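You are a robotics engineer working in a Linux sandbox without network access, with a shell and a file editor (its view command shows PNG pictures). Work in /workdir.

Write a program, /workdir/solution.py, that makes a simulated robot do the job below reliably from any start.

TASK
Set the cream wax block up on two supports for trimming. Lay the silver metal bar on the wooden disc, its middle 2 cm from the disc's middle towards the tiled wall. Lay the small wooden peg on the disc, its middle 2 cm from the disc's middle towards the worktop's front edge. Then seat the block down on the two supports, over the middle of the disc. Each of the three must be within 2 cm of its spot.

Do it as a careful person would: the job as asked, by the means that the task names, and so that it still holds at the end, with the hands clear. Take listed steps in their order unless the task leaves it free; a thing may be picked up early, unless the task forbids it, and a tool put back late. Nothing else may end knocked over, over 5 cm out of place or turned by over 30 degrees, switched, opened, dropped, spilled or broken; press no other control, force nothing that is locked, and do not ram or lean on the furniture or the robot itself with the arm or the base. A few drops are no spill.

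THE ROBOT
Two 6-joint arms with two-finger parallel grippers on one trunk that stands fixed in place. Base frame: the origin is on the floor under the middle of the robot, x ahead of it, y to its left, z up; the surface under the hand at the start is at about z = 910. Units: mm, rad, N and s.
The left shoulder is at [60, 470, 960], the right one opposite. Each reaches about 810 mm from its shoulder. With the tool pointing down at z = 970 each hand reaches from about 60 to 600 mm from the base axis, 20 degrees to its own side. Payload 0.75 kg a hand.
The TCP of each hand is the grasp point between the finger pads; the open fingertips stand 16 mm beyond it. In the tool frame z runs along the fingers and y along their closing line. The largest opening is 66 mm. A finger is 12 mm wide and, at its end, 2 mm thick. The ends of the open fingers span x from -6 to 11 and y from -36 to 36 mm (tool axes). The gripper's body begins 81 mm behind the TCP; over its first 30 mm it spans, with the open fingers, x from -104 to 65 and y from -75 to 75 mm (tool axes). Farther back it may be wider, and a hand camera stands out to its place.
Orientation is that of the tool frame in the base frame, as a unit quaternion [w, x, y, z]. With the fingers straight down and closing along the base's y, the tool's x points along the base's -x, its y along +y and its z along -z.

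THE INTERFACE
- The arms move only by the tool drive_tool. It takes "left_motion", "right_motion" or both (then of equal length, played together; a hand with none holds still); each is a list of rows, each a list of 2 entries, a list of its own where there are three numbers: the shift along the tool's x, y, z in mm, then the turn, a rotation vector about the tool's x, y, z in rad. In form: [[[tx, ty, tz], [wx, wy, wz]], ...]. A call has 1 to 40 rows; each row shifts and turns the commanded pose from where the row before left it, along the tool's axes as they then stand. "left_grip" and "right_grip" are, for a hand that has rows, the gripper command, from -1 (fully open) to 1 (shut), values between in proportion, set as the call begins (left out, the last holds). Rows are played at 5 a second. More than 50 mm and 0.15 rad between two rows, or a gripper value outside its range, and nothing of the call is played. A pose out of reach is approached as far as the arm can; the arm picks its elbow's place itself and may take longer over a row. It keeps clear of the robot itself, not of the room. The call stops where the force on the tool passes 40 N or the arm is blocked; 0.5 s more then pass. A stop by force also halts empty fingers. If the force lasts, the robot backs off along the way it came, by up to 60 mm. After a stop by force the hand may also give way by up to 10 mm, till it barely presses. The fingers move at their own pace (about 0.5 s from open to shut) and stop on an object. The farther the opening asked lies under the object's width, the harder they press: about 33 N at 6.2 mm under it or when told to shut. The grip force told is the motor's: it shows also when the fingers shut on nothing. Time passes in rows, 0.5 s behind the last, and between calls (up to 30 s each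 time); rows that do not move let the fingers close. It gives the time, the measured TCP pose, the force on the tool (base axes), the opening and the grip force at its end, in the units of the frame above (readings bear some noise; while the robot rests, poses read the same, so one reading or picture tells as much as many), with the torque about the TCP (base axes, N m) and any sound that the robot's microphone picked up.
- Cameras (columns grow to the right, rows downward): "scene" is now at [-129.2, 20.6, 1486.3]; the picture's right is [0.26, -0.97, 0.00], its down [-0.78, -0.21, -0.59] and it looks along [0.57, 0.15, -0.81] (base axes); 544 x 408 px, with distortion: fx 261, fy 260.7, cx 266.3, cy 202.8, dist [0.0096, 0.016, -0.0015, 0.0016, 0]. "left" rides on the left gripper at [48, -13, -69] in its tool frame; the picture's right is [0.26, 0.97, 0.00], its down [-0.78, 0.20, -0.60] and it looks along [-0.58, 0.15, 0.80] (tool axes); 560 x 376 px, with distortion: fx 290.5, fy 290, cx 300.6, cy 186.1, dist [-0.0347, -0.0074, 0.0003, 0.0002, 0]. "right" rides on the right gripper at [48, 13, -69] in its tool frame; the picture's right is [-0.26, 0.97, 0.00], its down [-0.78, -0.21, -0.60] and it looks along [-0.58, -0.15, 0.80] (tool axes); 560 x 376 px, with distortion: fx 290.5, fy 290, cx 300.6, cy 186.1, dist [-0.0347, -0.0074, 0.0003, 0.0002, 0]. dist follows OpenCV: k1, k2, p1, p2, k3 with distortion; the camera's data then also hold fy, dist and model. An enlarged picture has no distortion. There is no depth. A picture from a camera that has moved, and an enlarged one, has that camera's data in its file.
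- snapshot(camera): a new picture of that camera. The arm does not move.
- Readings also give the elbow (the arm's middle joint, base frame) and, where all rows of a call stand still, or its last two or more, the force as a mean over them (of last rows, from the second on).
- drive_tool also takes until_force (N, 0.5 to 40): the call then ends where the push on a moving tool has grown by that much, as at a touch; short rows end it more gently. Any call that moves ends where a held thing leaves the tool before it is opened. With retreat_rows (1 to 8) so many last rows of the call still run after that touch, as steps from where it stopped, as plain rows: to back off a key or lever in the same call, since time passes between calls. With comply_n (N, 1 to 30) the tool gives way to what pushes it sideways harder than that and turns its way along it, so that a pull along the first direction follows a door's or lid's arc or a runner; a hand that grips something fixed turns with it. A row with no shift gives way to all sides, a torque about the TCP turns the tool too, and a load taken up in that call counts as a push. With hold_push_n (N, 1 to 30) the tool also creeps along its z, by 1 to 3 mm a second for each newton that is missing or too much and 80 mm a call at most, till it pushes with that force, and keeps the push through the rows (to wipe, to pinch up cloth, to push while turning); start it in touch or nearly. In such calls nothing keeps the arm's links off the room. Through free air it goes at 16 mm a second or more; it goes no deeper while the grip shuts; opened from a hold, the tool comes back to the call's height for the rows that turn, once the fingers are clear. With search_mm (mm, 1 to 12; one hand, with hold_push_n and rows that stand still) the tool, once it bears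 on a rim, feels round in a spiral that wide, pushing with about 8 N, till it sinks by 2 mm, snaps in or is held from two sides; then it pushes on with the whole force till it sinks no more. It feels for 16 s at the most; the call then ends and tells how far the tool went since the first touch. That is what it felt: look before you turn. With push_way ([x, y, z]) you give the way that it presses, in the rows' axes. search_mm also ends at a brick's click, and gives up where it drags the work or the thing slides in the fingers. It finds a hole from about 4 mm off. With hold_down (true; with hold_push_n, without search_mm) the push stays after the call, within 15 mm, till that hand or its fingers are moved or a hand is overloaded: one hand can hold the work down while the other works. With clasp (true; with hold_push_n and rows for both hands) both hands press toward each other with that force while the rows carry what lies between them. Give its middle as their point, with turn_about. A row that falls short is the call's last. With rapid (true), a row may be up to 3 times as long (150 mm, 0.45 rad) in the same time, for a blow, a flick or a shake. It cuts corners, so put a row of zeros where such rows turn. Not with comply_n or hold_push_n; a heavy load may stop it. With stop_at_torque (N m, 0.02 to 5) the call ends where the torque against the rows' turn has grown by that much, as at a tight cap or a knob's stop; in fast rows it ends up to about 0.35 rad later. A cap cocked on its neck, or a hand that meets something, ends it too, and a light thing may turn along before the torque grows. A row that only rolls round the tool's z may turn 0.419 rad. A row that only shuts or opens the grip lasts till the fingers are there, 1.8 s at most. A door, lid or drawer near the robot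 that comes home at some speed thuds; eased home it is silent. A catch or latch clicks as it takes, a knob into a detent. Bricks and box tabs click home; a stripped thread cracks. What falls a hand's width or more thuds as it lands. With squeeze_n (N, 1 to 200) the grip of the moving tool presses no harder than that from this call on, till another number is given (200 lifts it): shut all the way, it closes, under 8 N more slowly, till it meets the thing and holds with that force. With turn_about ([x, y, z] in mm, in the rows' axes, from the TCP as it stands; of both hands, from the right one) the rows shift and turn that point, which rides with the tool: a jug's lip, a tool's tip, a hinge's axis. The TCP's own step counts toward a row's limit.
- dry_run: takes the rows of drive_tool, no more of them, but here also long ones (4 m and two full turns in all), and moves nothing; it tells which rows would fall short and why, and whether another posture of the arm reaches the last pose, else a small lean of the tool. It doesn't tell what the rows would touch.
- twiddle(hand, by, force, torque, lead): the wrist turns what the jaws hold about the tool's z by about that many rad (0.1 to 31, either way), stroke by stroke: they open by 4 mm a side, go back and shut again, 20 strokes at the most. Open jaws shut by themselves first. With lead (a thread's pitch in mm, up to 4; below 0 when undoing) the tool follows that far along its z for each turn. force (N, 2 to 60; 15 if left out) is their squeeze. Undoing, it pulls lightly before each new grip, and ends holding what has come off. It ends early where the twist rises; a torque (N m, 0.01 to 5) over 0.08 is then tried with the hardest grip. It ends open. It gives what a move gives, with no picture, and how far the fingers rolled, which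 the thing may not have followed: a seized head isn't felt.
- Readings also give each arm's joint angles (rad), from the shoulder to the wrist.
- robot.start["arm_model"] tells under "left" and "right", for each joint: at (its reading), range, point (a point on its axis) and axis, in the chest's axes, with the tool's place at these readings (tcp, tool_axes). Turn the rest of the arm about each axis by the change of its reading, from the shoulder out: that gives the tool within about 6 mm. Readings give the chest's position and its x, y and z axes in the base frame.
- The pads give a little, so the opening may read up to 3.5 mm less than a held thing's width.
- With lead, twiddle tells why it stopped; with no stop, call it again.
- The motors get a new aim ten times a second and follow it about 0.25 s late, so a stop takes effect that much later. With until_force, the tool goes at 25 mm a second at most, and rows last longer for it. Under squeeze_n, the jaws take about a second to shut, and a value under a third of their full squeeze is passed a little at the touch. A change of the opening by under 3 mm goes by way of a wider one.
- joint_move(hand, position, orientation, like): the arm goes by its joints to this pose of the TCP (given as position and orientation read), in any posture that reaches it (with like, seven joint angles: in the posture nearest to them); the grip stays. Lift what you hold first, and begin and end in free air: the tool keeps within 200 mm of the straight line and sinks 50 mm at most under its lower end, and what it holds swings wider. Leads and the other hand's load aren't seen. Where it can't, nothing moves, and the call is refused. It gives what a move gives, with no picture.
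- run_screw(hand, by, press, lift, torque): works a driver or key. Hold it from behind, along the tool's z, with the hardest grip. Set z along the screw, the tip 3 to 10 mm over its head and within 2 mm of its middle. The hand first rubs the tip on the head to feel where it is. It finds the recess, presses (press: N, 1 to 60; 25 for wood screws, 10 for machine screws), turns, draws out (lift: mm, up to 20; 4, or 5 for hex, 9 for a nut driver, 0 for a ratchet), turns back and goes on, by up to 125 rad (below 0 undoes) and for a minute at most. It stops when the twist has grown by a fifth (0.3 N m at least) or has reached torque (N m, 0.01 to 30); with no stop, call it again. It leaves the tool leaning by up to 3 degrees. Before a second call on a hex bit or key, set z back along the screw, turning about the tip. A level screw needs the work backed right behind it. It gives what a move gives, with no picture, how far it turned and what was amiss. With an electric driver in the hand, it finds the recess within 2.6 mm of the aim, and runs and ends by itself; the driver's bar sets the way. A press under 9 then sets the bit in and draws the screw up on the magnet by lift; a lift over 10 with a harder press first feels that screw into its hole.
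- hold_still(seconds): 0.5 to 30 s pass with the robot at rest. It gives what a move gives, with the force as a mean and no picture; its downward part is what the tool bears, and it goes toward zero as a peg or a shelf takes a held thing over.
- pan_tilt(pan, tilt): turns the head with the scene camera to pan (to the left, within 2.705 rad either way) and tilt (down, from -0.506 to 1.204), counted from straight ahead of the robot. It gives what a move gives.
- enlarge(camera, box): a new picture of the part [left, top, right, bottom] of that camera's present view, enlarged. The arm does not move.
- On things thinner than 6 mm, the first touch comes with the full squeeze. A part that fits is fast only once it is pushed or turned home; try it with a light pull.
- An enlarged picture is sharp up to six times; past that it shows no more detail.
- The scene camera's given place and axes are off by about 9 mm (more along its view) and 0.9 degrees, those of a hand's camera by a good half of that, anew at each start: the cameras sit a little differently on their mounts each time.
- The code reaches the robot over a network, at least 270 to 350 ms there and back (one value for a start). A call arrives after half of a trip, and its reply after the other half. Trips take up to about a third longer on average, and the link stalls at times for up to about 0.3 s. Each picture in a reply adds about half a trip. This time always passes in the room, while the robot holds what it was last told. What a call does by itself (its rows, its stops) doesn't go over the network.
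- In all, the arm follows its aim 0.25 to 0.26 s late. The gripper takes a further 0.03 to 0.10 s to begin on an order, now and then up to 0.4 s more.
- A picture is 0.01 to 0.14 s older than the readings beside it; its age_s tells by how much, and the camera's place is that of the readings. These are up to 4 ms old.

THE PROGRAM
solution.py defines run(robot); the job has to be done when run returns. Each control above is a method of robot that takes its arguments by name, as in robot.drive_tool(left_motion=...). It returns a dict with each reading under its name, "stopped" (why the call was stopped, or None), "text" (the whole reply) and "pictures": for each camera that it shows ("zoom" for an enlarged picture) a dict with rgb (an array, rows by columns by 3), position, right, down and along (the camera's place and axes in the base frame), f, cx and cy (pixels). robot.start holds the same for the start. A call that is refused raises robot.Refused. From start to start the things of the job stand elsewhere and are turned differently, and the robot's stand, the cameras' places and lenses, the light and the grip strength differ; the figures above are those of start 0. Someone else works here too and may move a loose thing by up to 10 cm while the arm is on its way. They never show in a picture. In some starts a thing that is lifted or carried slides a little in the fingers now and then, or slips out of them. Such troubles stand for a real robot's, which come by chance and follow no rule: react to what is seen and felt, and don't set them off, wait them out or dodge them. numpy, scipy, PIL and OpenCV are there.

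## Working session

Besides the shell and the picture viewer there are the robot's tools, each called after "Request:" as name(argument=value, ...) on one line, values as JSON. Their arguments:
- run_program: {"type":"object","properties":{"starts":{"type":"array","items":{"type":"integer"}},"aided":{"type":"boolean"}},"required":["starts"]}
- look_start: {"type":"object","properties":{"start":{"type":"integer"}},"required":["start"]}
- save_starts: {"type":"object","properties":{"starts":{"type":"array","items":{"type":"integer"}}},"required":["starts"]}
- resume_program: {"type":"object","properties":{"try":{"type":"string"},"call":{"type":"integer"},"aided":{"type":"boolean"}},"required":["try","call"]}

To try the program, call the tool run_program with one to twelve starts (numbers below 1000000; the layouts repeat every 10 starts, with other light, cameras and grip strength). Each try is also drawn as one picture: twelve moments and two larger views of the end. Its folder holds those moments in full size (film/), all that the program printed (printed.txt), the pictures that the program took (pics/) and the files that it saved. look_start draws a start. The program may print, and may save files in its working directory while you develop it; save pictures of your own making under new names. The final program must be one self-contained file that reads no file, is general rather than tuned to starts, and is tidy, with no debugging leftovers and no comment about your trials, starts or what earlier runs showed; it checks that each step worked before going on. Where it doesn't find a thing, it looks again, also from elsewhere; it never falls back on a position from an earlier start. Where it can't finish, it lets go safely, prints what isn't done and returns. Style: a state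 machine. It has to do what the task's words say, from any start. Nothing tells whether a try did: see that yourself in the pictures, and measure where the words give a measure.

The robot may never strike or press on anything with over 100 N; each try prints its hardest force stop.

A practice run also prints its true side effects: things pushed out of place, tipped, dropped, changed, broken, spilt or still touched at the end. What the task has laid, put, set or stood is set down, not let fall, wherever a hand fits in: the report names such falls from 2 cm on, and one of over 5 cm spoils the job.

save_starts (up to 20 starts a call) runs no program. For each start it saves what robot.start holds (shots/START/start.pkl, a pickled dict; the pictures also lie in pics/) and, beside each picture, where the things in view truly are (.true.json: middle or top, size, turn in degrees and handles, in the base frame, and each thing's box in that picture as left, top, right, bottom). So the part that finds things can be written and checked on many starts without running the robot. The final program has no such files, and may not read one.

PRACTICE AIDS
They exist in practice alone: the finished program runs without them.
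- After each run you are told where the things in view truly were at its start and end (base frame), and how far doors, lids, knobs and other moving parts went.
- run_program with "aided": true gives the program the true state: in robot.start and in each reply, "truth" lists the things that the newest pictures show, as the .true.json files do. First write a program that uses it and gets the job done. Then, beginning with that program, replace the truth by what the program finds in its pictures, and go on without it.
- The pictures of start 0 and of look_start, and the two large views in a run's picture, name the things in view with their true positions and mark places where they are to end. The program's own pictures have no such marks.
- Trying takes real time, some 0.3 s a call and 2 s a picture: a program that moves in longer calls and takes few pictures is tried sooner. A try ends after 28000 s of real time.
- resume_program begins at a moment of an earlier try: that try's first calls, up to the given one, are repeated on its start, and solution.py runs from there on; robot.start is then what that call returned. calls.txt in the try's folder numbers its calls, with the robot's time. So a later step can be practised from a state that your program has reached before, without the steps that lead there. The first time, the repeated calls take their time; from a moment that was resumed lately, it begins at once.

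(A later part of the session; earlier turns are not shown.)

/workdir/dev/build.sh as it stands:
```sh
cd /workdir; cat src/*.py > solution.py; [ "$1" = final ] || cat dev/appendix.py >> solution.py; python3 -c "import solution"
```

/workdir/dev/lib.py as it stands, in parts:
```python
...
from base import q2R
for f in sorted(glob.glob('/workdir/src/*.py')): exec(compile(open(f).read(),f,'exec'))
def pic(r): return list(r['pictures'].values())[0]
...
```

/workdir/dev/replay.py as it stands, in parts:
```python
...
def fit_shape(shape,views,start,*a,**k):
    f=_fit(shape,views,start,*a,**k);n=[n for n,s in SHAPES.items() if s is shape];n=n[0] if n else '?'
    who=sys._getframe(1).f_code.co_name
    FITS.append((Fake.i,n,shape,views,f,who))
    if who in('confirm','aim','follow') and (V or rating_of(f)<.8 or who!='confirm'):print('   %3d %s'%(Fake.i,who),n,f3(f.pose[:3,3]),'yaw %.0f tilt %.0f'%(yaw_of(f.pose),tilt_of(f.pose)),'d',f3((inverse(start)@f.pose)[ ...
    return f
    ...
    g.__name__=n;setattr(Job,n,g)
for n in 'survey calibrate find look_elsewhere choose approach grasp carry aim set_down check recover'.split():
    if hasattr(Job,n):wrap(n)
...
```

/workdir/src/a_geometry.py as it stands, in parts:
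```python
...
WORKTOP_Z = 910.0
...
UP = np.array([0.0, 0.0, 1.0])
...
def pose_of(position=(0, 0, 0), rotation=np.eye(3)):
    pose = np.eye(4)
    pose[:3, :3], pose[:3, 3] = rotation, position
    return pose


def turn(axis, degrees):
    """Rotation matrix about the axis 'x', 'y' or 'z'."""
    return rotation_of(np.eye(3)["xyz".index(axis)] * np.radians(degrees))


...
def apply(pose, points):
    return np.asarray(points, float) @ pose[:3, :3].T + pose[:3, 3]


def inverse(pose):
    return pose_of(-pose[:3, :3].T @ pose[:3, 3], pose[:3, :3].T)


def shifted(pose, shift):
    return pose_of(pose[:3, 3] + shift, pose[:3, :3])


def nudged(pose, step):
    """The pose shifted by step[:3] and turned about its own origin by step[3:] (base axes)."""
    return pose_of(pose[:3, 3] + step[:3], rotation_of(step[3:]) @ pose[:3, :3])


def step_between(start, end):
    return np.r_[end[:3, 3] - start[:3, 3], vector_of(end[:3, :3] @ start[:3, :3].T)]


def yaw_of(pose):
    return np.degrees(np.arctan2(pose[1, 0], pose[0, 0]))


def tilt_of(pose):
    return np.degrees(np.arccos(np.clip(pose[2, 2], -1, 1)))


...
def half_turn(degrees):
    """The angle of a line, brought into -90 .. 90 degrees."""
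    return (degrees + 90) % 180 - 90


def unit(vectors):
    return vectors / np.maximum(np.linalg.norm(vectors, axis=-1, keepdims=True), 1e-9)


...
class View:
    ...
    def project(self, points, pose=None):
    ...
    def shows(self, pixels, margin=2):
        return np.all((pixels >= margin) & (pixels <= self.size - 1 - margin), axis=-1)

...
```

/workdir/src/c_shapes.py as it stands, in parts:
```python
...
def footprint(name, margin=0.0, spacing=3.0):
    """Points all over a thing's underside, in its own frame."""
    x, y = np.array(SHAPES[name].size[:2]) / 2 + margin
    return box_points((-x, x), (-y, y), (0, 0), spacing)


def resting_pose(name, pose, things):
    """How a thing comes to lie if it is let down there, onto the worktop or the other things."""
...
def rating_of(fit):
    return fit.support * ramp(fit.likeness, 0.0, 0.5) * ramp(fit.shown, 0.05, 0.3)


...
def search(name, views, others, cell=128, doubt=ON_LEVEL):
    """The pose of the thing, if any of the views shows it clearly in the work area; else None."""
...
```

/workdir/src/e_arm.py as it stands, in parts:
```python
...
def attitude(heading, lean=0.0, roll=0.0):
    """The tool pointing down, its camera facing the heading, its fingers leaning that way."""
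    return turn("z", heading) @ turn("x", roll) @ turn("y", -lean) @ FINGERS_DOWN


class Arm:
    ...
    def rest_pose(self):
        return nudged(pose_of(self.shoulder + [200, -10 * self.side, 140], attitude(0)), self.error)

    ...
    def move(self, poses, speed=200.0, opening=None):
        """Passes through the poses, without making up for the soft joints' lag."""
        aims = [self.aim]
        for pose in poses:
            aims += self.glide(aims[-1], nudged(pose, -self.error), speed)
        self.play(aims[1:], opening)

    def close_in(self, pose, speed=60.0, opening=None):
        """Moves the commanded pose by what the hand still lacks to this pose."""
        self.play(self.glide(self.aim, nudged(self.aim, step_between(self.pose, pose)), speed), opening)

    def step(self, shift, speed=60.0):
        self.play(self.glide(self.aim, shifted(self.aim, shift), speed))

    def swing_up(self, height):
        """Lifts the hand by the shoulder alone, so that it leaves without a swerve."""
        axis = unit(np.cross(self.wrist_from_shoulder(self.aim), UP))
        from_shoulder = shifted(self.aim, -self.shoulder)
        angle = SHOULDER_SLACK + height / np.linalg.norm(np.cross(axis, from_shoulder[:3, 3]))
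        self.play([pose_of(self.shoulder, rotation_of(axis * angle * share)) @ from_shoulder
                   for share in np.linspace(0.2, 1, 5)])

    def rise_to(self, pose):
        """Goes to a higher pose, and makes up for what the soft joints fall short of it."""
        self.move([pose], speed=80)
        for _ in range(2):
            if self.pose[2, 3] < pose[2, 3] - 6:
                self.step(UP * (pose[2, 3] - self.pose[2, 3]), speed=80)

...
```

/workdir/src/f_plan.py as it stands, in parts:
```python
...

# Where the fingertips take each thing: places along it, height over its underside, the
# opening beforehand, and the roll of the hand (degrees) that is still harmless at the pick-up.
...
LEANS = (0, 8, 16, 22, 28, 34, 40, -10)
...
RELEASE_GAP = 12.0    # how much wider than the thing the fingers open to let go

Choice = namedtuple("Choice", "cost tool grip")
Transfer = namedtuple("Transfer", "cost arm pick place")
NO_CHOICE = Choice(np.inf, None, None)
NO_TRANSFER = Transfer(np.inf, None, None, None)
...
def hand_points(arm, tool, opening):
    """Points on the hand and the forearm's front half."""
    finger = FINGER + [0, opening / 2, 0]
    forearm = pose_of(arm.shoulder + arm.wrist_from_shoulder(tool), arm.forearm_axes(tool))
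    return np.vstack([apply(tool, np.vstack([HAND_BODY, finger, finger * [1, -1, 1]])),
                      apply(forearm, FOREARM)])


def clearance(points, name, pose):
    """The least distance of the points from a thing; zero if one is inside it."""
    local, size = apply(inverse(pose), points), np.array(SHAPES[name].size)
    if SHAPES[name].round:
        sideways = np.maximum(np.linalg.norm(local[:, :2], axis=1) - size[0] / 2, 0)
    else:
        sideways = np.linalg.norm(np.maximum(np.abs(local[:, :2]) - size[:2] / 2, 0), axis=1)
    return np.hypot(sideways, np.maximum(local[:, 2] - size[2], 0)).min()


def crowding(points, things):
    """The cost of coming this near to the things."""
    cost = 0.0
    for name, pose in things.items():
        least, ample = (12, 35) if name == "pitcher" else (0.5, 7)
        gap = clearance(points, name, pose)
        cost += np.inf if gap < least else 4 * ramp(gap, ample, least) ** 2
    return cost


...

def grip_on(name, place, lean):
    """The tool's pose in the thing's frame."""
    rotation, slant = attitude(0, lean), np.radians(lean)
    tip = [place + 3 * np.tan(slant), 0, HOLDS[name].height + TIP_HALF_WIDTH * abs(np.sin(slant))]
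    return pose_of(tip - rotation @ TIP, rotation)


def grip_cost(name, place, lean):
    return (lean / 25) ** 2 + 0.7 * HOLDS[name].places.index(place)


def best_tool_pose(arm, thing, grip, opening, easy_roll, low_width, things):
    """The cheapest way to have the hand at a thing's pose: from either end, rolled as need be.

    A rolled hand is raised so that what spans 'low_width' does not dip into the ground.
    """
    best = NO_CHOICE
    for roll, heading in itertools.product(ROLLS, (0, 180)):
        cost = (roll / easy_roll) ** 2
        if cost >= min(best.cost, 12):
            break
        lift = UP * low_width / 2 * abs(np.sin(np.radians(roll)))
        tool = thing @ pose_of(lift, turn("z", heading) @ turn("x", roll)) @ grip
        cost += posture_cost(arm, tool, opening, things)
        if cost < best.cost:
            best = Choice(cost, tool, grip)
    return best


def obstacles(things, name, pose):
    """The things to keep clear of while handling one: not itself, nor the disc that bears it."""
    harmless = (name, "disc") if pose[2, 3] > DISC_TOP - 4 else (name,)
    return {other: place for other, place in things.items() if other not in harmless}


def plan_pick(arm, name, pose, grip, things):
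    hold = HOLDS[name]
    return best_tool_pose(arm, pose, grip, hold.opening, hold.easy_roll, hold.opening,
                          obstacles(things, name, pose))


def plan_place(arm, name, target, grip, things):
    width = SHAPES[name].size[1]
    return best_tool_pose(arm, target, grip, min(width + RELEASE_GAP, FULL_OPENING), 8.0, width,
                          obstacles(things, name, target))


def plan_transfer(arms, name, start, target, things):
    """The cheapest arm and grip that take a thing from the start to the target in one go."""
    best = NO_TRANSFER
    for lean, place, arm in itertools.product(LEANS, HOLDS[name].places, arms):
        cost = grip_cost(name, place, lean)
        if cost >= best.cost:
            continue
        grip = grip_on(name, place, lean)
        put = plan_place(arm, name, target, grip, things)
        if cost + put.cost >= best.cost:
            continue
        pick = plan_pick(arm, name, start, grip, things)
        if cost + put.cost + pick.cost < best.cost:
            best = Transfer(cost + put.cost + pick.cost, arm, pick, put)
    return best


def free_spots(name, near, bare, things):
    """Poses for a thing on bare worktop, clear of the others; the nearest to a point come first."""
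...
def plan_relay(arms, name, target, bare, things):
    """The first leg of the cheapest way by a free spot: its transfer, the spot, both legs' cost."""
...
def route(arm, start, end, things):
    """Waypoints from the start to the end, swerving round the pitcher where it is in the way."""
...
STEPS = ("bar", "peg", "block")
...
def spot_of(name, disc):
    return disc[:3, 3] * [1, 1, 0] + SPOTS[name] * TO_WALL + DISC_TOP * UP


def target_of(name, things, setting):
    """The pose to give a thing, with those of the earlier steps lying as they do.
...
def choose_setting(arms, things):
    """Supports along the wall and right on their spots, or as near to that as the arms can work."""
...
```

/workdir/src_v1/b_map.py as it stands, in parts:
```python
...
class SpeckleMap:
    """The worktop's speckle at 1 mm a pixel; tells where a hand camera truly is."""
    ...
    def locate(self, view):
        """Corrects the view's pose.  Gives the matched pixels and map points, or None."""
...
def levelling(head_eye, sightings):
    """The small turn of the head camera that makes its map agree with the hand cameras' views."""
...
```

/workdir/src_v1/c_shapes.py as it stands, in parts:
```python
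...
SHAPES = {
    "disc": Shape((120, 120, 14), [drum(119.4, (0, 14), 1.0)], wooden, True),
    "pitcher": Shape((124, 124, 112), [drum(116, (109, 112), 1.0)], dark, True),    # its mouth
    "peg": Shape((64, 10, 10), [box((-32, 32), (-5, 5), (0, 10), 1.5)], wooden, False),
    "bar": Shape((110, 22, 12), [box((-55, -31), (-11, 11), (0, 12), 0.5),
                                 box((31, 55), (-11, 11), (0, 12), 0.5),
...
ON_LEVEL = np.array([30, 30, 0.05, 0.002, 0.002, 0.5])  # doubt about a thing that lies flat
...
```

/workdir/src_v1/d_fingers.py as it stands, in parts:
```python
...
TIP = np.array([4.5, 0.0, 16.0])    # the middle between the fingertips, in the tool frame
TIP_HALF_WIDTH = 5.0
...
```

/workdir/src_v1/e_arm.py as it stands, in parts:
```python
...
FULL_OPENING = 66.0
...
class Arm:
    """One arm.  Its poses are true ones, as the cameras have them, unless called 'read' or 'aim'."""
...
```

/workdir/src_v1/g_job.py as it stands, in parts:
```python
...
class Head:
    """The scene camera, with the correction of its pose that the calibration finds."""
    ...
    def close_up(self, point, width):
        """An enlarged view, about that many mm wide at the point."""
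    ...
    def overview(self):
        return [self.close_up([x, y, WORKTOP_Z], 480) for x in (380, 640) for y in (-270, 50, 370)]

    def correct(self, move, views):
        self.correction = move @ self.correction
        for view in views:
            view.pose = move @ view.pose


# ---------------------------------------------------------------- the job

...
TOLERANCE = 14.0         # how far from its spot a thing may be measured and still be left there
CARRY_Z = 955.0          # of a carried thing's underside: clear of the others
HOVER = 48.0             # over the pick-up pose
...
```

```bash
cd /workdir && cat > dev/ed.py <<'EOF'
def sub(path, old, new):
    path='/workdir/src/'+{'a':'a_geometry','b':'b_map','c':'c_shapes','d':'d_fingers','e':'e_arm','f':'f_plan','g':'g_job'}[path]+'.py'
    s=open(path).read()
    assert s.count(old)==1, (path, s.count(old), old[:70])
    open(path,'w').write(s.replace(old,new))
EOF
PYTHONPATH=dev python3 - <<'EOF'
from ed import sub
s=open('src/f_plan.py').read()
a=s.index("# Where the fingertips take each thing"); b=s.index("LEANS = ")
sub('f',s[a:b],'''# Where the fingertips take each thing, best first: the place along it, the height over its
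# underside and the opening beforehand.  The bar goes by a raised end, as its middle is too thin.
Hold = namedtuple("Hold", "place height opening cost")
HOLDS = {
    "bar": [Hold(-42, 1.5, 46, 0), Hold(42, 1.5, 46, 0.7), Hold(-45, 4.5, 32, 5), Hold(45, 4.5, 32, 6)],
    "peg": [Hold(0, 1.5, 34, 0), Hold(-15, 1.5, 34, 0.7), Hold(0, 4.5, 20, 5), Hold(-23, 4.5, 20, 6)],
    "block": [Hold(0, 4, FULL_OPENING, 0), Hold(-10, 4, FULL_OPENING, 0.7), Hold(0, 11, FULL_OPENING, 5)],
}
EASY_ROLL = {"bar": 7.0, "peg": 7.0, "block": 3.5}    # degrees that do no harm at the pick-up
''')
sub('f','''Choice = namedtuple("Choice", "cost tool grip")''','''Choice = namedtuple("Choice", "cost tool grip opening")''')
sub('f','''NO_CHOICE = Choice(np.inf, None, None)''','''NO_CHOICE = Choice(np.inf, None, None, None)''')
sub('f','''best = Choice(cost, tool, grip)''','''best = Choice(cost, tool, grip, opening)''')
a=s.index("def clearance("); b=s.index("def crowding(")
sub('f',s[a:b],'''def clearance(points, name, pose):
    """The least distance of the points from a thing; zero if one is in it or under it."""
    local, gaps = apply(inverse(pose), points), []
    for part in SHAPES[name].parts:
        if part.is_box:
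            sideways = np.linalg.norm((local - np.clip(local, part.low, part.high))[:, :2], axis=1)
        else:
            sideways = np.maximum(np.linalg.norm(local[:, :2], axis=1) - SHAPES[name].size[0] / 2, 0)
        gaps.append(np.hypot(sideways, np.maximum(local[:, 2] - part.high[2], 0)).min())
    return min(gaps)


''')
a=s.index("def grip_on("); b=s.index("def best_tool_pose(")
sub('f',s[a:b],'''def grips_on(name):
    """The ways to hold a thing: each one's cost, the tool in the thing's frame, and the opening."""
    for hold, lean in itertools.product(HOLDS[name], LEANS):
        rotation, slant = attitude(0, lean), np.radians(lean)
        tip = [hold.place + 3 * np.tan(slant), 0, hold.height + TIP_HALF_WIDTH * abs(np.sin(slant))]
        yield hold.cost + (lean / 25) ** 2, pose_of(tip - rotation @ TIP, rotation), hold.opening


''')
a=s.index("def plan_pick("); b=s.index("def plan_place(")
sub('f',s[a:b],'''def plan_pick(arm, name, pose, grip, opening, things):
    return best_tool_pose(arm, pose, grip, opening, EASY_ROLL[name], opening,
                          obstacles(things, name, pose))


''')
sub('f','''    for lean, place, arm in itertools.product(LEANS, HOLDS[name].places, arms):
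        cost = grip_cost(name, place, lean)
        if cost >= best.cost:
            continue
        grip = grip_on(name, place, lean)
''','''    for (cost, grip, opening), arm in itertools.product(grips_on(name), arms):
        if cost >= best.cost:
            continue
''')
sub('f','plan_pick(arm, name, start, grip, things)','plan_pick(arm, name, start, grip, opening, things)')
sub('f','''            for lean, place, arm in itertools.product(LEANS, HOLDS[name].places, arms):
                if grip_cost(name, place, lean) < best:
                    put = plan_place(arm, name, built[name], grip_on(name, place, lean), fixed)
                    best = min(best, grip_cost(name, place, lean) + put.cost)
''','''            for (own, grip, _), arm in itertools.product(grips_on(name), arms):
                if own < best:
                    best = min(best, own + plan_place(arm, name, built[name], grip, fixed).cost)
''')
s=open('src/g_job.py').read()
s=s[:s.index("# ---------------------------------------------------------------- the job")]+'''# ---------------------------------------------------------------- a thing in the hand

IN_HAND = np.array([10, 1.5, 5, 0.03, 0.3, 0.02])    # doubt about a thing between the fingers


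def squared_grip(tool, thing):
    """The tool's pose in the frame of a thing that the fingers have centred and squared."""
    held = inverse(tool) @ thing
    up = unit(held[:3, 2] * [1, 0, 1])
    across = np.array([0.0, 1.0, 0.0])
    return inverse(pose_of(held[:3, 3] * [1, 0, 1], np.array([np.cross(across, up), across, up]).T))


def fit_held(name, views, tool, grip):
    """Finds a held thing in the views, even if it has slid or swung in the fingers."""
    fits = []
    for pitch, slide in itertools.product((0, 7, -7, 14, -14, 21, -21, 28, -28),
                                          ((0, 0, 0), (9, 0, 0), (-9, 0, 0), (0, 0, -7))):
        swung = tool @ pose_of(TIP, turn("y", pitch)) @ pose_of(-TIP)
        fits.append(fit_shape(SHAPES[name], views, swung @ inverse(grip) @ pose_of(slide), {}, IN_HAND))
        if rating_of(fits[-1]) > 0.85:
            break
    return max(fits, key=rating_of)


# ---------------------------------------------------------------- the job

NEEDED = ("disc", "block", "bar", "peg")    # in the order in which they are looked for
SEEN = 0.6         # rating from which a thing counts as seen where it is expected
TOLERANCE = 15.0   # how far from its spot a thing may be measured and still be left there
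CARRY_Z = 955.0    # of a carried thing's underside: low, yet clear of the others
HOVER = 48.0       # over the pick-up pose
TILTED = np.array([30, 30, 0.05, 0.1, 0.1, 0.5])    # doubt about a thing that may rest on an edge
UNSURE = np.array([30, 30, 5, 0.1, 0.1, 0.5])       # the same, where two views tell its height
MOST_VISITS = 16


class CannotFinish(Exception):
    pass


class Job:
    """The state machine: each state is a method that returns the next one."""

    def __init__(self, robot):
        self.robot = robot
        self.arms = [Arm(robot, "left"), Arm(robot, "right")]
        self.head = self.worktop = self.overview = self.setting = None
        self.bare = np.zeros((0, 3))    # points known to be bare worktop
        self.things = {}                # name: pose, of what lies about, as last seen
        self.laid = set()               # the things that were set down at their places
        self.arm = self.name = self.pick = self.place = None
        self.aside = None               # where the thing goes, if not to its place
        self.grip = None                # the tool in the held thing's frame

    def run(self):
        state, visits = self.survey, Counter()
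        try:
            while state is not None:
                visits[state.__name__] += 1
                if visits[state.__name__] > MOST_VISITS:
                    raise CannotFinish(f"too many tries at '{state.__name__}'")
                try:
                    state = state()
                except (Interrupted, self.robot.Refused) as reason:
                    print(f"Stopped in '{state.__name__}': {reason}")
                    state = self.recover
        except CannotFinish as reason:
            self.give_up(reason)

    # -- states: getting to know the scene

    def survey(self):
        """Takes the arms out of the view and maps the worktop."""
        for arm in self.arms:
            self.withdraw(arm)
        self.head = Head(self.robot)
        self.overview = self.head.overview()
        return self.calibrate

    def calibrate(self):
        """Levels the head camera by the hands' views, and gets its height from the disc's size."""
        rough, sightings = SpeckleMap(self.overview), []
        for arm in self.arms:
            for pose in self.lookouts(arm):
                arm.move([pose], opening=FULL_OPENING)
                view, matches = arm.look(rough)
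                if matches is not None:
                    sightings.append((arm, arm.read, (view, *matches)))
                    break
            else:
                raise CannotFinish(f"the {arm.name} hand cannot tell where it is")
            self.withdraw(arm)
        self.head.correct(levelling(self.overview[0].eye, [seen for _, _, seen in sightings]),
                          self.overview)
        disc = search("disc", self.overview, {}, doubt=ON_LEVEL + [0, 0, 20, 0, 0, 0])
        if disc is not None:
            self.head.correct(pose_of(UP * (WORKTOP_Z - disc[2, 3])), self.overview)
        self.worktop = SpeckleMap(self.overview)
        for arm, read, (view, _, _) in sightings:
            self.note_bare(self.worktop.locate(view))
            arm.error = step_between(read, view.pose @ inverse(arm.mount))
        return self.find

    def find(self):
        """Searches the worktop for every thing that is not where it was last seen."""
        views, self.overview = self.overview or self.head.overview(), None
        for name in NEEDED + ("pitcher",):
            if not self.confirm(name, views):
                self.things.pop(name, None)
        for name in ("disc",) + STEPS + ("pitcher",):
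            if name not in self.things:
                self.seek(name, views)
        return self.look_elsewhere if self.missing() else self.choose

    def look_elsewhere(self):
        """Searches for what is missing with the hand cameras, and once more with the head's."""
        for arm in self.arms:
            for pose in self.lookouts(arm):
                if self.missing():
                    arm.move([pose], opening=FULL_OPENING)
                    view = self.look(arm)
                    for name in self.missing():
                        self.seek(name, view, cell=64)
            self.withdraw(arm)
        for name in self.missing():
            self.seek(name, self.head.overview(), cell=64)
        if self.missing():
            raise CannotFinish("not found: " + ", ".join(self.missing()))
        return self.choose

    # -- states: moving one thing

    def choose(self):
        """Picks the first step that is not done, and the arm and grip for it."""
        if not self.undone():
            print("Done: the block is seated on the bar and the peg.")
            return None
        name = self.name = self.undone()[0]
        if name == "bar":
            self.setting = choose_setting(self.arms, self.things)
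        self.aside = None
        target = self.target()
        transfer = plan_transfer(self.arms, name, self.things[name], target, self.things)
        blocker = self.in_the_way(target, 12) or self.in_the_way(self.things[name], 1 if transfer.arm else 30)
        if blocker:
            self.name = blocker
            transfer, self.aside, _ = plan_relay(self.arms, blocker, target, self.bare, self.things)
        elif transfer.cost > 7:
            first_leg, spot, cost = plan_relay(self.arms, name, target, self.bare, self.things)
            if cost + 3 < transfer.cost and cost < 30:
                transfer, self.aside = first_leg, spot
        if transfer.arm is None:
            raise CannotFinish(f"no arm can move the {self.name}")
        _, self.arm, self.pick, self.place = transfer
        return self.approach

    def approach(self):
        """Brings the open hand over the thing and makes sure that it is still there."""
        arm, tool = self.arm, self.pick.tool
        back = (15 * tool[:3, 0] - HOVER * tool[:3, 2]) * [1, 1, 0]
        hover = min((shifted(tool, UP * HOVER + share * back) for share in (1, 0.5, 0)),
                    key=lambda pose: crowding(hand_points(arm, pose, FULL_OPENING), self.things))
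        arm.move(route(arm, arm.pose, shifted(hover, UP * 40), self.things) + [hover],
                 opening=FULL_OPENING)
        view = self.head.close_up(self.things[self.name][:3, 3], 300)
        hand_view = self.look(arm)
        if not self.follow([view] + hand_view, UNSURE if hand_view else ON_LEVEL):
            return self.start_over(f"the {self.name} is not where it was")
        return self.grasp

    def grasp(self):
        """Lines the fingers up just over the thing, goes down round it and shuts them."""
        arm, (_, width, height) = self.arm, SHAPES[self.name].size
        arm.close_in(shifted(self.pick.tool, UP * (height + 7)), opening=self.pick.opening)
        hand_view = self.look(arm)
        if hand_view and not self.follow(hand_view, ON_LEVEL):
            return self.start_over(f"the {self.name} is not under the hand")
        tool = self.pick.tool
        self.line_up(tool, min(3.0, (self.pick.opening - width) / 6))
        arm.close_in(tool, speed=40)
        for _ in range(4):
            if arm.pose[2, 3] > tool[2, 3] + 1.2:
                arm.step(-UP * min(arm.pose[2, 3] - tool[2, 3], 5))
        if arm.pose[2, 3] > tool[2, 3] + 5:
            return self.start_over(f"the fingers did not get down beside the {self.name}")
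        self.grip = squared_grip(arm.pose, self.things.pop(self.name))
        self.laid.discard(self.name)
        arm.grip(0)
        return self.lift if self.holding() else self.start_over(f"the fingers missed the {self.name}")

    def lift(self):
        """Takes the thing up to the carrying height."""
        raised = self.aloft(self.arm.pose)
        if raised[2, 3] > self.arm.pose[2, 3] + 15:
            self.arm.swing_up(8)
        self.arm.rise_to(raised)
        return self.carry if self.holding() else self.start_over(f"the {self.name} stayed behind")

    def carry(self):
        """Takes the thing to over its place."""
        self.convey(self.place.tool)
        return self.aim if self.holding() else self.start_over(f"the {self.name} slipped out")

    def aim(self):
        """Checks the place and how the thing sits in the fingers, and plans the last move by both."""
        arm, name = self.arm, self.name
        hand_view, _ = arm.look(self.worktop)
        view = self.head.close_up(self.place.tool[:3, 3], 320)
        held = fit_held(name, [view, hand_view], arm.pose, self.grip)
        if rating_of(held) > SEEN:
            self.grip = squared_grip(arm.pose, held.pose)
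        for base in self.bases():
            fit = fit_shape(SHAPES[base], [view], self.things[base], {**self.others(base), name: held.pose})
            if fit.shown > 0.3 and fit.support < 0.4:
                print(f"The {base} has moved.")
                return self.rethink
            if rating_of(fit) > 0.8:
                self.things[base] = fit.pose
        self.place = plan_place(arm, name, self.target(), self.grip, self.things)
        if self.place.tool is None:
            return self.rethink
        lack = step_between(arm.pose, self.place.tool)
        return self.carry if np.hypot(*lack[:2]) > 20 or np.linalg.norm(lack[3:]) > 0.2 else self.set_down

    def rethink(self):
        """Backs off with the thing, looks again, and finds a way to its place, else to a free spot."""
        self.convey(self.pick.tool)
        views = self.head.overview()
        found = all([self.confirm(base, views) or self.seek(base, views) for base in self.bases()])
        spots = free_spots(self.name, self.pick.tool[:3, 3], self.bare, self.things)
        if found and self.aside is None and self.undone()[0] == self.name:
            spots = itertools.chain([None], spots)
            if self.name == "bar":
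                self.setting = choose_setting(self.arms, self.things)
        for self.aside in spots:
            self.place = plan_place(self.arm, self.name, self.target(), self.grip, self.things)
            if self.place.cost < 10:
                return self.carry
        raise CannotFinish(f"no way to set the {self.name} down")

    def set_down(self):
        """Lowers the thing till it bears, lets go and withdraws."""
        self.lower(self.place.tool)
        self.things[self.name] = resting_pose(self.name, self.arm.pose @ inverse(self.grip), self.things)
        if self.aside is None:
            self.laid.add(self.name)
        self.clear_off()
        return self.check

    def check(self):
        """Looks at what was set down, and at what lies near it."""
        view = self.head.close_up(self.things[self.name][:3, 3], 300)
        near = [name for name in NEEDED if view.shows(view.project(self.things[name][:3, 3]), 90)]
        return self.choose if all([self.confirm(name, [view]) for name in near]) else self.find

    def recover(self):
        """Goes on after a move that ended early."""
        if self.worktop is None:
            return self.survey
        if self.grip is not None and self.holding():
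            return self.lift
        return self.start_over("the move was cut short")

    def start_over(self, reason):
        print(f"Looking again: {reason}.")
        self.clear_off()
        return self.find

    def give_up(self, reason):
        """Puts back what is in the hand, and withdraws."""
        try:
            if self.grip is not None and self.holding():
                self.convey(self.pick.tool)
                self.lower(self.pick.tool)
            self.clear_off()
        except (Interrupted, self.robot.Refused) as stop:
            print(f"Could not withdraw: {stop}")
        print(f"Not done ({reason}): " + ", ".join(f"the {name} is not in place" for name in self.undone()))

    # -- what is where

    def missing(self):
        return [name for name in NEEDED if name not in self.things]

    def others(self, name):
        return {other: pose for other, pose in self.things.items() if other != name}

    def bases(self):
        """The things by which the held one is placed."""
        return ("disc",) + STEPS[:STEPS.index(self.name)] if self.aside is None else ()

    def confirm(self, name, views, doubt=None):
        """Whether the views show the thing about where it was; if so, its pose is refined."""
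        if name not in self.things:
            return False
        pose = self.things[name]
        if doubt is None:
            doubt = TILTED if tilt_of(pose) > 1 else ON_LEVEL
        fit = fit_shape(SHAPES[name], views, pose, self.others(name), doubt)
        if rating_of(fit) > SEEN:
            self.things[name] = fit.pose
        return rating_of(fit) > SEEN or fit.shown < 0.3 and self.bears_block(name)

    def bears_block(self, name):
        """Whether this is a support under a block that lies level on its seat."""
        return name in ("bar", "peg") and not self.undone()

    def seek(self, name, views, cell=128):
        """Searches the work area for a thing, and notes it if it is there."""
        pose = search(name, views, self.others(name), cell)
        if pose is not None:
            self.things[name] = pose
        return pose is not None

    def look(self, arm):
        """A list with the hand camera's view, or an empty one if the view's pose is not sure."""
        view, matches = arm.look(self.worktop)
        self.note_bare(matches)
        return [] if matches is None else [view]

    def note_bare(self, matches):
        if matches is not None:
            self.bare = np.vstack([self.bare, matches[1]])

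    def is_done(self, name):
        """Whether a step holds, given that the earlier ones do."""
        if name not in self.laid or name not in self.things or "disc" not in self.things:
            return False
        pose = self.things[name]
        off_spot = pose[:3, 3] - spot_of(name, self.things["disc"])
        off = inverse(target_of(name, self.things, self.setting)) @ pose
        return (np.hypot(*off_spot[:2]) < TOLERANCE and np.linalg.norm(off[:3, 3]) < LEEWAY[name]
                and abs(half_turn(yaw_of(off))) < 20 and tilt_of(off) < 8)

    def undone(self):
        """The steps from the first one on that does not hold."""
        return list(itertools.dropwhile(self.is_done, STEPS))

    def target(self):
        return target_of(self.name, self.things, self.setting) if self.aside is None else self.aside

    def in_the_way(self, pose, room):
        """A thing of a later step that leaves this one less than that room at the pose, or None."""
        points = apply(pose, footprint(self.name))
        for other in reversed(STEPS[STEPS.index(self.name) + 1:]):
            place = self.things[other]
            if clearance(points, other, place) < room and place[2, 3] > pose[2, 3] - 20:
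                return other
        return None

    # -- pieces of moves

    @staticmethod
    def lookouts(arm):
        """Poses, well above everything, from which a hand camera overlooks the worktop."""
        return [nudged(pose_of([x, y * arm.side, 1085], attitude(heading * arm.side)), arm.error)
                for x, y, heading in ((310, 170, -45), (300, 30, -20), (400, 200, -80))]

    def follow(self, views, doubt):
        """Refines the thing's pose and the pick-up with it; False if either fails."""
        if not self.confirm(self.name, views, doubt):
            return False
        pick = plan_pick(self.arm, self.name, self.things[self.name], self.pick.grip,
                         self.pick.opening, self.things)
        if pick.tool is None or np.linalg.norm(step_between(self.pick.tool, pick.tool)[3:]) > 0.8:
            return False
        self.pick = pick
        return True

    def line_up(self, tool, tolerance):
        """Corrects the hand, at its present height, till it is over the pose."""
        for _ in range(4):
            lack = (tool[:3, 3] - self.arm.pose[:3, 3]) * [1, 1, 0]
            if abs(lack @ tool[:3, 1]) < tolerance and np.linalg.norm(lack) < 3:
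                break
            self.arm.step(lack)

    def holding(self):
        return abs(self.arm.opening + 1 - SHAPES[self.name].size[1]) < 4.5

    def aloft(self, tool):
        """The tool's pose, at the height for carrying the held thing."""
        underside = apply(tool @ inverse(self.grip), footprint(self.name))
        return shifted(tool, UP * (CARRY_Z - underside[:, 2].min()))

    def convey(self, tool):
        start = self.aloft(self.arm.pose)
        self.arm.move([start] + route(self.arm, start, self.aloft(tool), self.things), speed=150)

    def lower(self, tool):
        """Goes down to the pose, and on in short steps till the hand no longer follows."""
        arm, stalls = self.arm, 0
        arm.close_in(shifted(tool, UP * 8), speed=40)
        self.line_up(tool, 2.0)
        arm.close_in(shifted(tool, -UP), speed=25)
        for _ in range(8):
            before = arm.pose[2, 3]
            arm.step(-UP * 3.5, speed=25)
            stalls = stalls + 1 if before - arm.pose[2, 3] < 1.3 else 0
            if stalls >= (1 if arm.pose[2, 3] < tool[2, 3] + 3 else 4):
                break

    def clear_off(self):
        """Lets go, and takes the hands out of the way."""
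        if self.grip is not None:
            self.grip = None
            self.arm.grip(max(self.arm.opening, SHAPES[self.name].size[1]) + RELEASE_GAP)
        for arm in self.arms:
            self.withdraw(arm)

    def withdraw(self, arm):
        if arm.pose[2, 3] < CARRY_Z + 15:
            arm.swing_up(30)
        if np.linalg.norm(arm.pose[:3, 3] - arm.rest_pose[:3, 3]) > 30:
            raised = shifted(arm.pose, UP * max(1050 - arm.pose[2, 3], 15))
            arm.move([raised] + route(arm, raised, arm.rest_pose, self.things), speed=250)


def run(robot):
    Job(robot).run()
'''
s=s.replace('''CARRY_Z = 955.0 ''','''LEEWAY = {"bar": 12.0, "peg": 11.0, "block": 7.0}    # from where they make a sound seat
CARRY_Z = 955.0 ''')
open('src/g_job.py','w').write(s)
EOF
sed -i "s/'survey calibrate find look_elsewhere choose approach grasp carry aim set_down check recover'/'survey calibrate find look_elsewhere choose approach grasp lift carry aim rethink set_down check recover'/; s/who in('confirm','aim','follow')/who in('confirm','aim','follow','fit_held')/g" dev/replay.py
sh dev/build.sh && python3 dev/layouts.py 1 4 | cut -c1-120
```

```text
1 yaw Setting(yaw=105, shift=array([0., 0., 0.])) 3.5s
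    bar 7.6 left 45 pick (h-90 l40 r0) 52 place (h-75 l40 r12) 15 pit 29 1 0.1s
    peg 2.6 left 1 pick (h-90 l22 r0) 90 place (h-75 l22 r9) 29 pit 30 1 0.1s
    block 3.3 left 1 pick (h-0 l22 r0) 146 place (h-75 l22 r13) 18 pit 32 1 0.1s
4 yaw Setting(yaw=100, shift=array([0., 0., 0.])) 2.1s
    bar 9.2 left -40 pick (h-90 l28 r9) 12 place (h-80 l28 r0) 22 pit 13 1 0.1s
    peg 1.2 left 1 pick (h-90 l22 r0) 140 place (h-80 l22 r3) 28 pit 54 1 0.1s
    block 1.8 left 2 pick (h-0 l28 r0) 254 place (h-80 l28 r6) 31 pit 49 3 0.1s
```

Request:
run_program(starts=[21,22,23,24])

```text
start 21: the program crashed; ended at 64 s after 23 calls; force stops 0; side effects: none; picture: runs/007_start21/film.png
truly, at the start (base frame, mm): wick centring bar middle [443.0, -1.0, 916.0], turned 90.0 degrees; large wooden lid middle [646.0, 212.0, 917.0], turned 90.0 degrees; plain wooden peg middle [461.0, 110.0, 915.0], turned 180.0 degrees; soy wax block middle [483.0, 214.0, 924.0], turned 180.0 degrees
truly, at the end (base frame, mm): wick centring bar middle [443.0, -1.0, 916.0], turned 90.0 degrees; large wooden lid middle [646.0, 212.0, 917.0], turned 90.0 degrees; plain wooden peg middle [461.0, 110.0, 915.0], turned 180.0 degrees; soy wax block middle [483.0, 214.0, 924.0], turned 180.0 degrees; sponge middle [750.0, -100.0, 926.0]; dusty jar middle [820.0, 50.0, 954.0], turned 90.0 degrees
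truly, parts that move: microwave time dial turns from 0 (shut) to 330 (open) degrees: -0 at the start, -0 to -0 on the way, -0 at the end; microwave start button slides from 0 (shut) to 2 (open) mm: -0 at the start, -0 to -0 on the way, -0 at the end; microwave stop button slides from 0 (shut) to 2 (open) mm: -0 at the start, -0 to -0 on the way, -0 at the end
solution.py:467: RuntimeWarning: divide by zero encountered in divide
  gap = (outward * np.maximum(0.6, 1.2 / scale)[:, None])[:, None]
solution.py:467: RuntimeWarning: invalid value encountered in multiply
  gap = (outward * np.maximum(0.6, 1.2 / scale)[:, None])[:, None]
solution.py:480: RuntimeWarning: invalid value encountered in divide
  return found, outward / scale[:, None] ** 2, weight, in_sight
Traceback (most recent call last):
  File "solution.py", line 1510, in run
    try: _plain_run(Proxy())
         ~~~~~~~~~~^^^^^^^^^
  File "solution.py", line 1494, in run
    Job(robot).run()
    ~~~~~~~~~~~~~~^^
  File "solution.py", line 1137, in run
    state = state()
  File "solution.py", line 1250, in grasp
    if hand_view and not self.follow(hand_view, ON_LEVEL):
                         ~~~~~~~~~~~^^^^^^^^^^^^^^^^^^^^^
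  File "solution.py", line 1435, in follow
    if not self.confirm(self.name, views, doubt):
           ~~~~~~~~~~~~^^^^^^^^^^^^^^^^^^^^^^^^^
  File "solution.py", line 1373, in confirm
    fit = fit_shape(SHAPES[name], views, pose, self.others(name), doubt)
  File "solution.py", line 498, in fit_shape
    points, normals = outline(shape, pose, view.eye, 2.0)
                      ~~~~~~~^^^^^^^^^^^^^^^^^^^^^^^^^^^^
  File "solution.py", line 402, in outline
    way = np.arange(spacing / 2, ends[-1], spacing)
ValueError: arange: cannot compute length

start 22: the program ran to its end; ended at 160 s after 88 calls; force stops 0; side effects: none; picture: runs/007_start22/film.png
truly, at the start (base frame, mm): wick centring bar middle [440.0, 11.0, 918.0], turned 90.0 degrees; large wooden lid middle [599.0, 175.0, 917.0], turned 90.0 degrees; plain wooden peg middle [380.0, 45.0, 915.0], turned 180.0 degrees; soy wax block middle [351.0, 262.0, 924.0], turned 180.0 degrees; mug middle [478.0, -880.0, 957.0], turned 120.0 degrees; used pitcher middle [509.0, 465.0, 966.0], turned 110.0 degrees; washing-up liquid middle [798.0, -720.0, 1022.0], turned -90.0 degrees
truly, at the end (base frame, mm): wick centring bar middle [617.0, 175.0, 930.0], turned 99.0 degrees; large wooden lid middle [597.0, 174.0, 917.0], turned 90.0 degrees; plain wooden peg middle [578.0, 171.0, 929.0], turned -174.0 degrees; soy wax block middle [597.0, 169.0, 949.0], turned 99.0 degrees; used pitcher middle [509.0, 465.0, 966.0], turned 110.0 degrees
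Done: the block is seated on the bar and the peg.

start 23: the program ran to its end; ended at 156 s after 81 calls; force stops 0; side effects: none; picture: runs/007_start23/film.png
truly, at the start (base frame, mm): wick centring bar middle [335.0, -64.0, 916.0], turned 90.0 degrees; large wooden lid middle [466.0, 148.0, 917.0], turned 90.0 degrees; plain wooden peg middle [492.0, -21.0, 915.0], turned 180.0 degrees; soy wax block middle [318.0, 317.0, 924.0], turned 180.0 degrees; used pitcher middle [542.0, 406.0, 966.0], turned 110.0 degrees
truly, at the end (base frame, mm): wick centring bar middle [487.0, 147.0, 930.0], turned 91.0 degrees; large wooden lid middle [466.0, 148.0, 917.0], turned 90.0 degrees; plain wooden peg middle [446.0, 148.0, 929.0], turned -180.0 degrees; soy wax block middle [465.0, 145.0, 949.0], turned 91.0 degrees; microwave time dial middle [441.0, 672.0, 1007.0], turned to -0.0 degrees (shut 0.0, open 330.0); used pitcher middle [542.0, 406.0, 966.0], turned 110.0 degrees; microwave stop button middle [450.0, 694.0, 899.0], slid to -0.0 (shut 0.0, open 2.0)
truly, parts that move: microwave time dial turns from 0 (shut) to 330 (open) degrees: -0 at the start, -0 to -0 on the way, -0 at the end; microwave start button slides from 0 (shut) to 2 (open) mm: -0 at the start, -0 to -0 on the way, -0 at the end; microwave stop button slides from 0 (shut) to 2 (open) mm: -0 at the start, -0 to -0 on the way, -0 at the end; wash-up unit cupboard door turns from 0 (shut) to 94 (open) degrees: 0 at the start, 0 to 0 on the way, 0 at the end
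Done: the block is seated on the bar and the peg.

start 24: the program ran to its end; ended at 190 s after 95 calls; force stops 4, the hardest at 40 N; side effects: none; picture: runs/007_start24/film.png
truly, at the start (base frame, mm): wick centring bar middle [489.0, -83.0, 918.0], turned 90.0 degrees; large wooden lid middle [593.0, 144.0, 917.0], turned 90.0 degrees; plain wooden peg middle [284.0, 17.0, 915.0], turned 180.0 degrees; soy wax block middle [354.0, 221.0, 924.0], turned -180.0 degrees; used pitcher middle [509.0, 375.0, 966.0], turned 110.0 degrees
truly, at the end (base frame, mm): wick centring bar middle [607.0, 143.0, 930.0], turned 93.0 degrees; large wooden lid middle [592.0, 144.0, 917.0], turned 90.0 degrees; plain wooden peg middle [574.0, 141.0, 929.0], turned -179.0 degrees; soy wax block middle [590.0, 140.0, 949.0], turned 94.0 degrees; used pitcher middle [509.0, 375.0, 966.0], turned 110.0 degrees; microwave stop button middle [450.0, 794.0, 899.0], slid to -0.0 (shut 0.0, open 2.0)
truly, parts that move: microwave start button slides from 0 (shut) to 2 (open) mm: -0 at the start, -0 to -0 on the way, -0 at the end; microwave stop button slides from 0 (shut) to 2 (open) mm: -0 at the start, -0 to -0 on the way, -0 at the end; wash-up unit cupboard door turns from 0 (shut) to 94 (open) degrees: 0 at the start, 0 to 0 on the way, 0 at the end
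Stopped in 'carry': stopped in row 6 (left hand): the force on the tool passed its limit at 40 N (the readings are from after the stop); the commanded pose is now the measured one
Stopped in 'carry': stopped in row 6 (left hand): the force on the tool passed its limit at 40 N (the readings are from after the stop); the commanded pose is now the measured one
Stopped in 'lift': stopped in row 5 (left hand): the force on the tool passed its limit at 40 N (the readings are from after the stop); the commanded pose is now the measured one
Stopped in 'carry': stopped in row 5 (left hand): the force on the tool passed its limit at 40 N (the readings are from after the stop); the commanded pose is now the measured one
Done: the block is seated on the bar and the peg.
```

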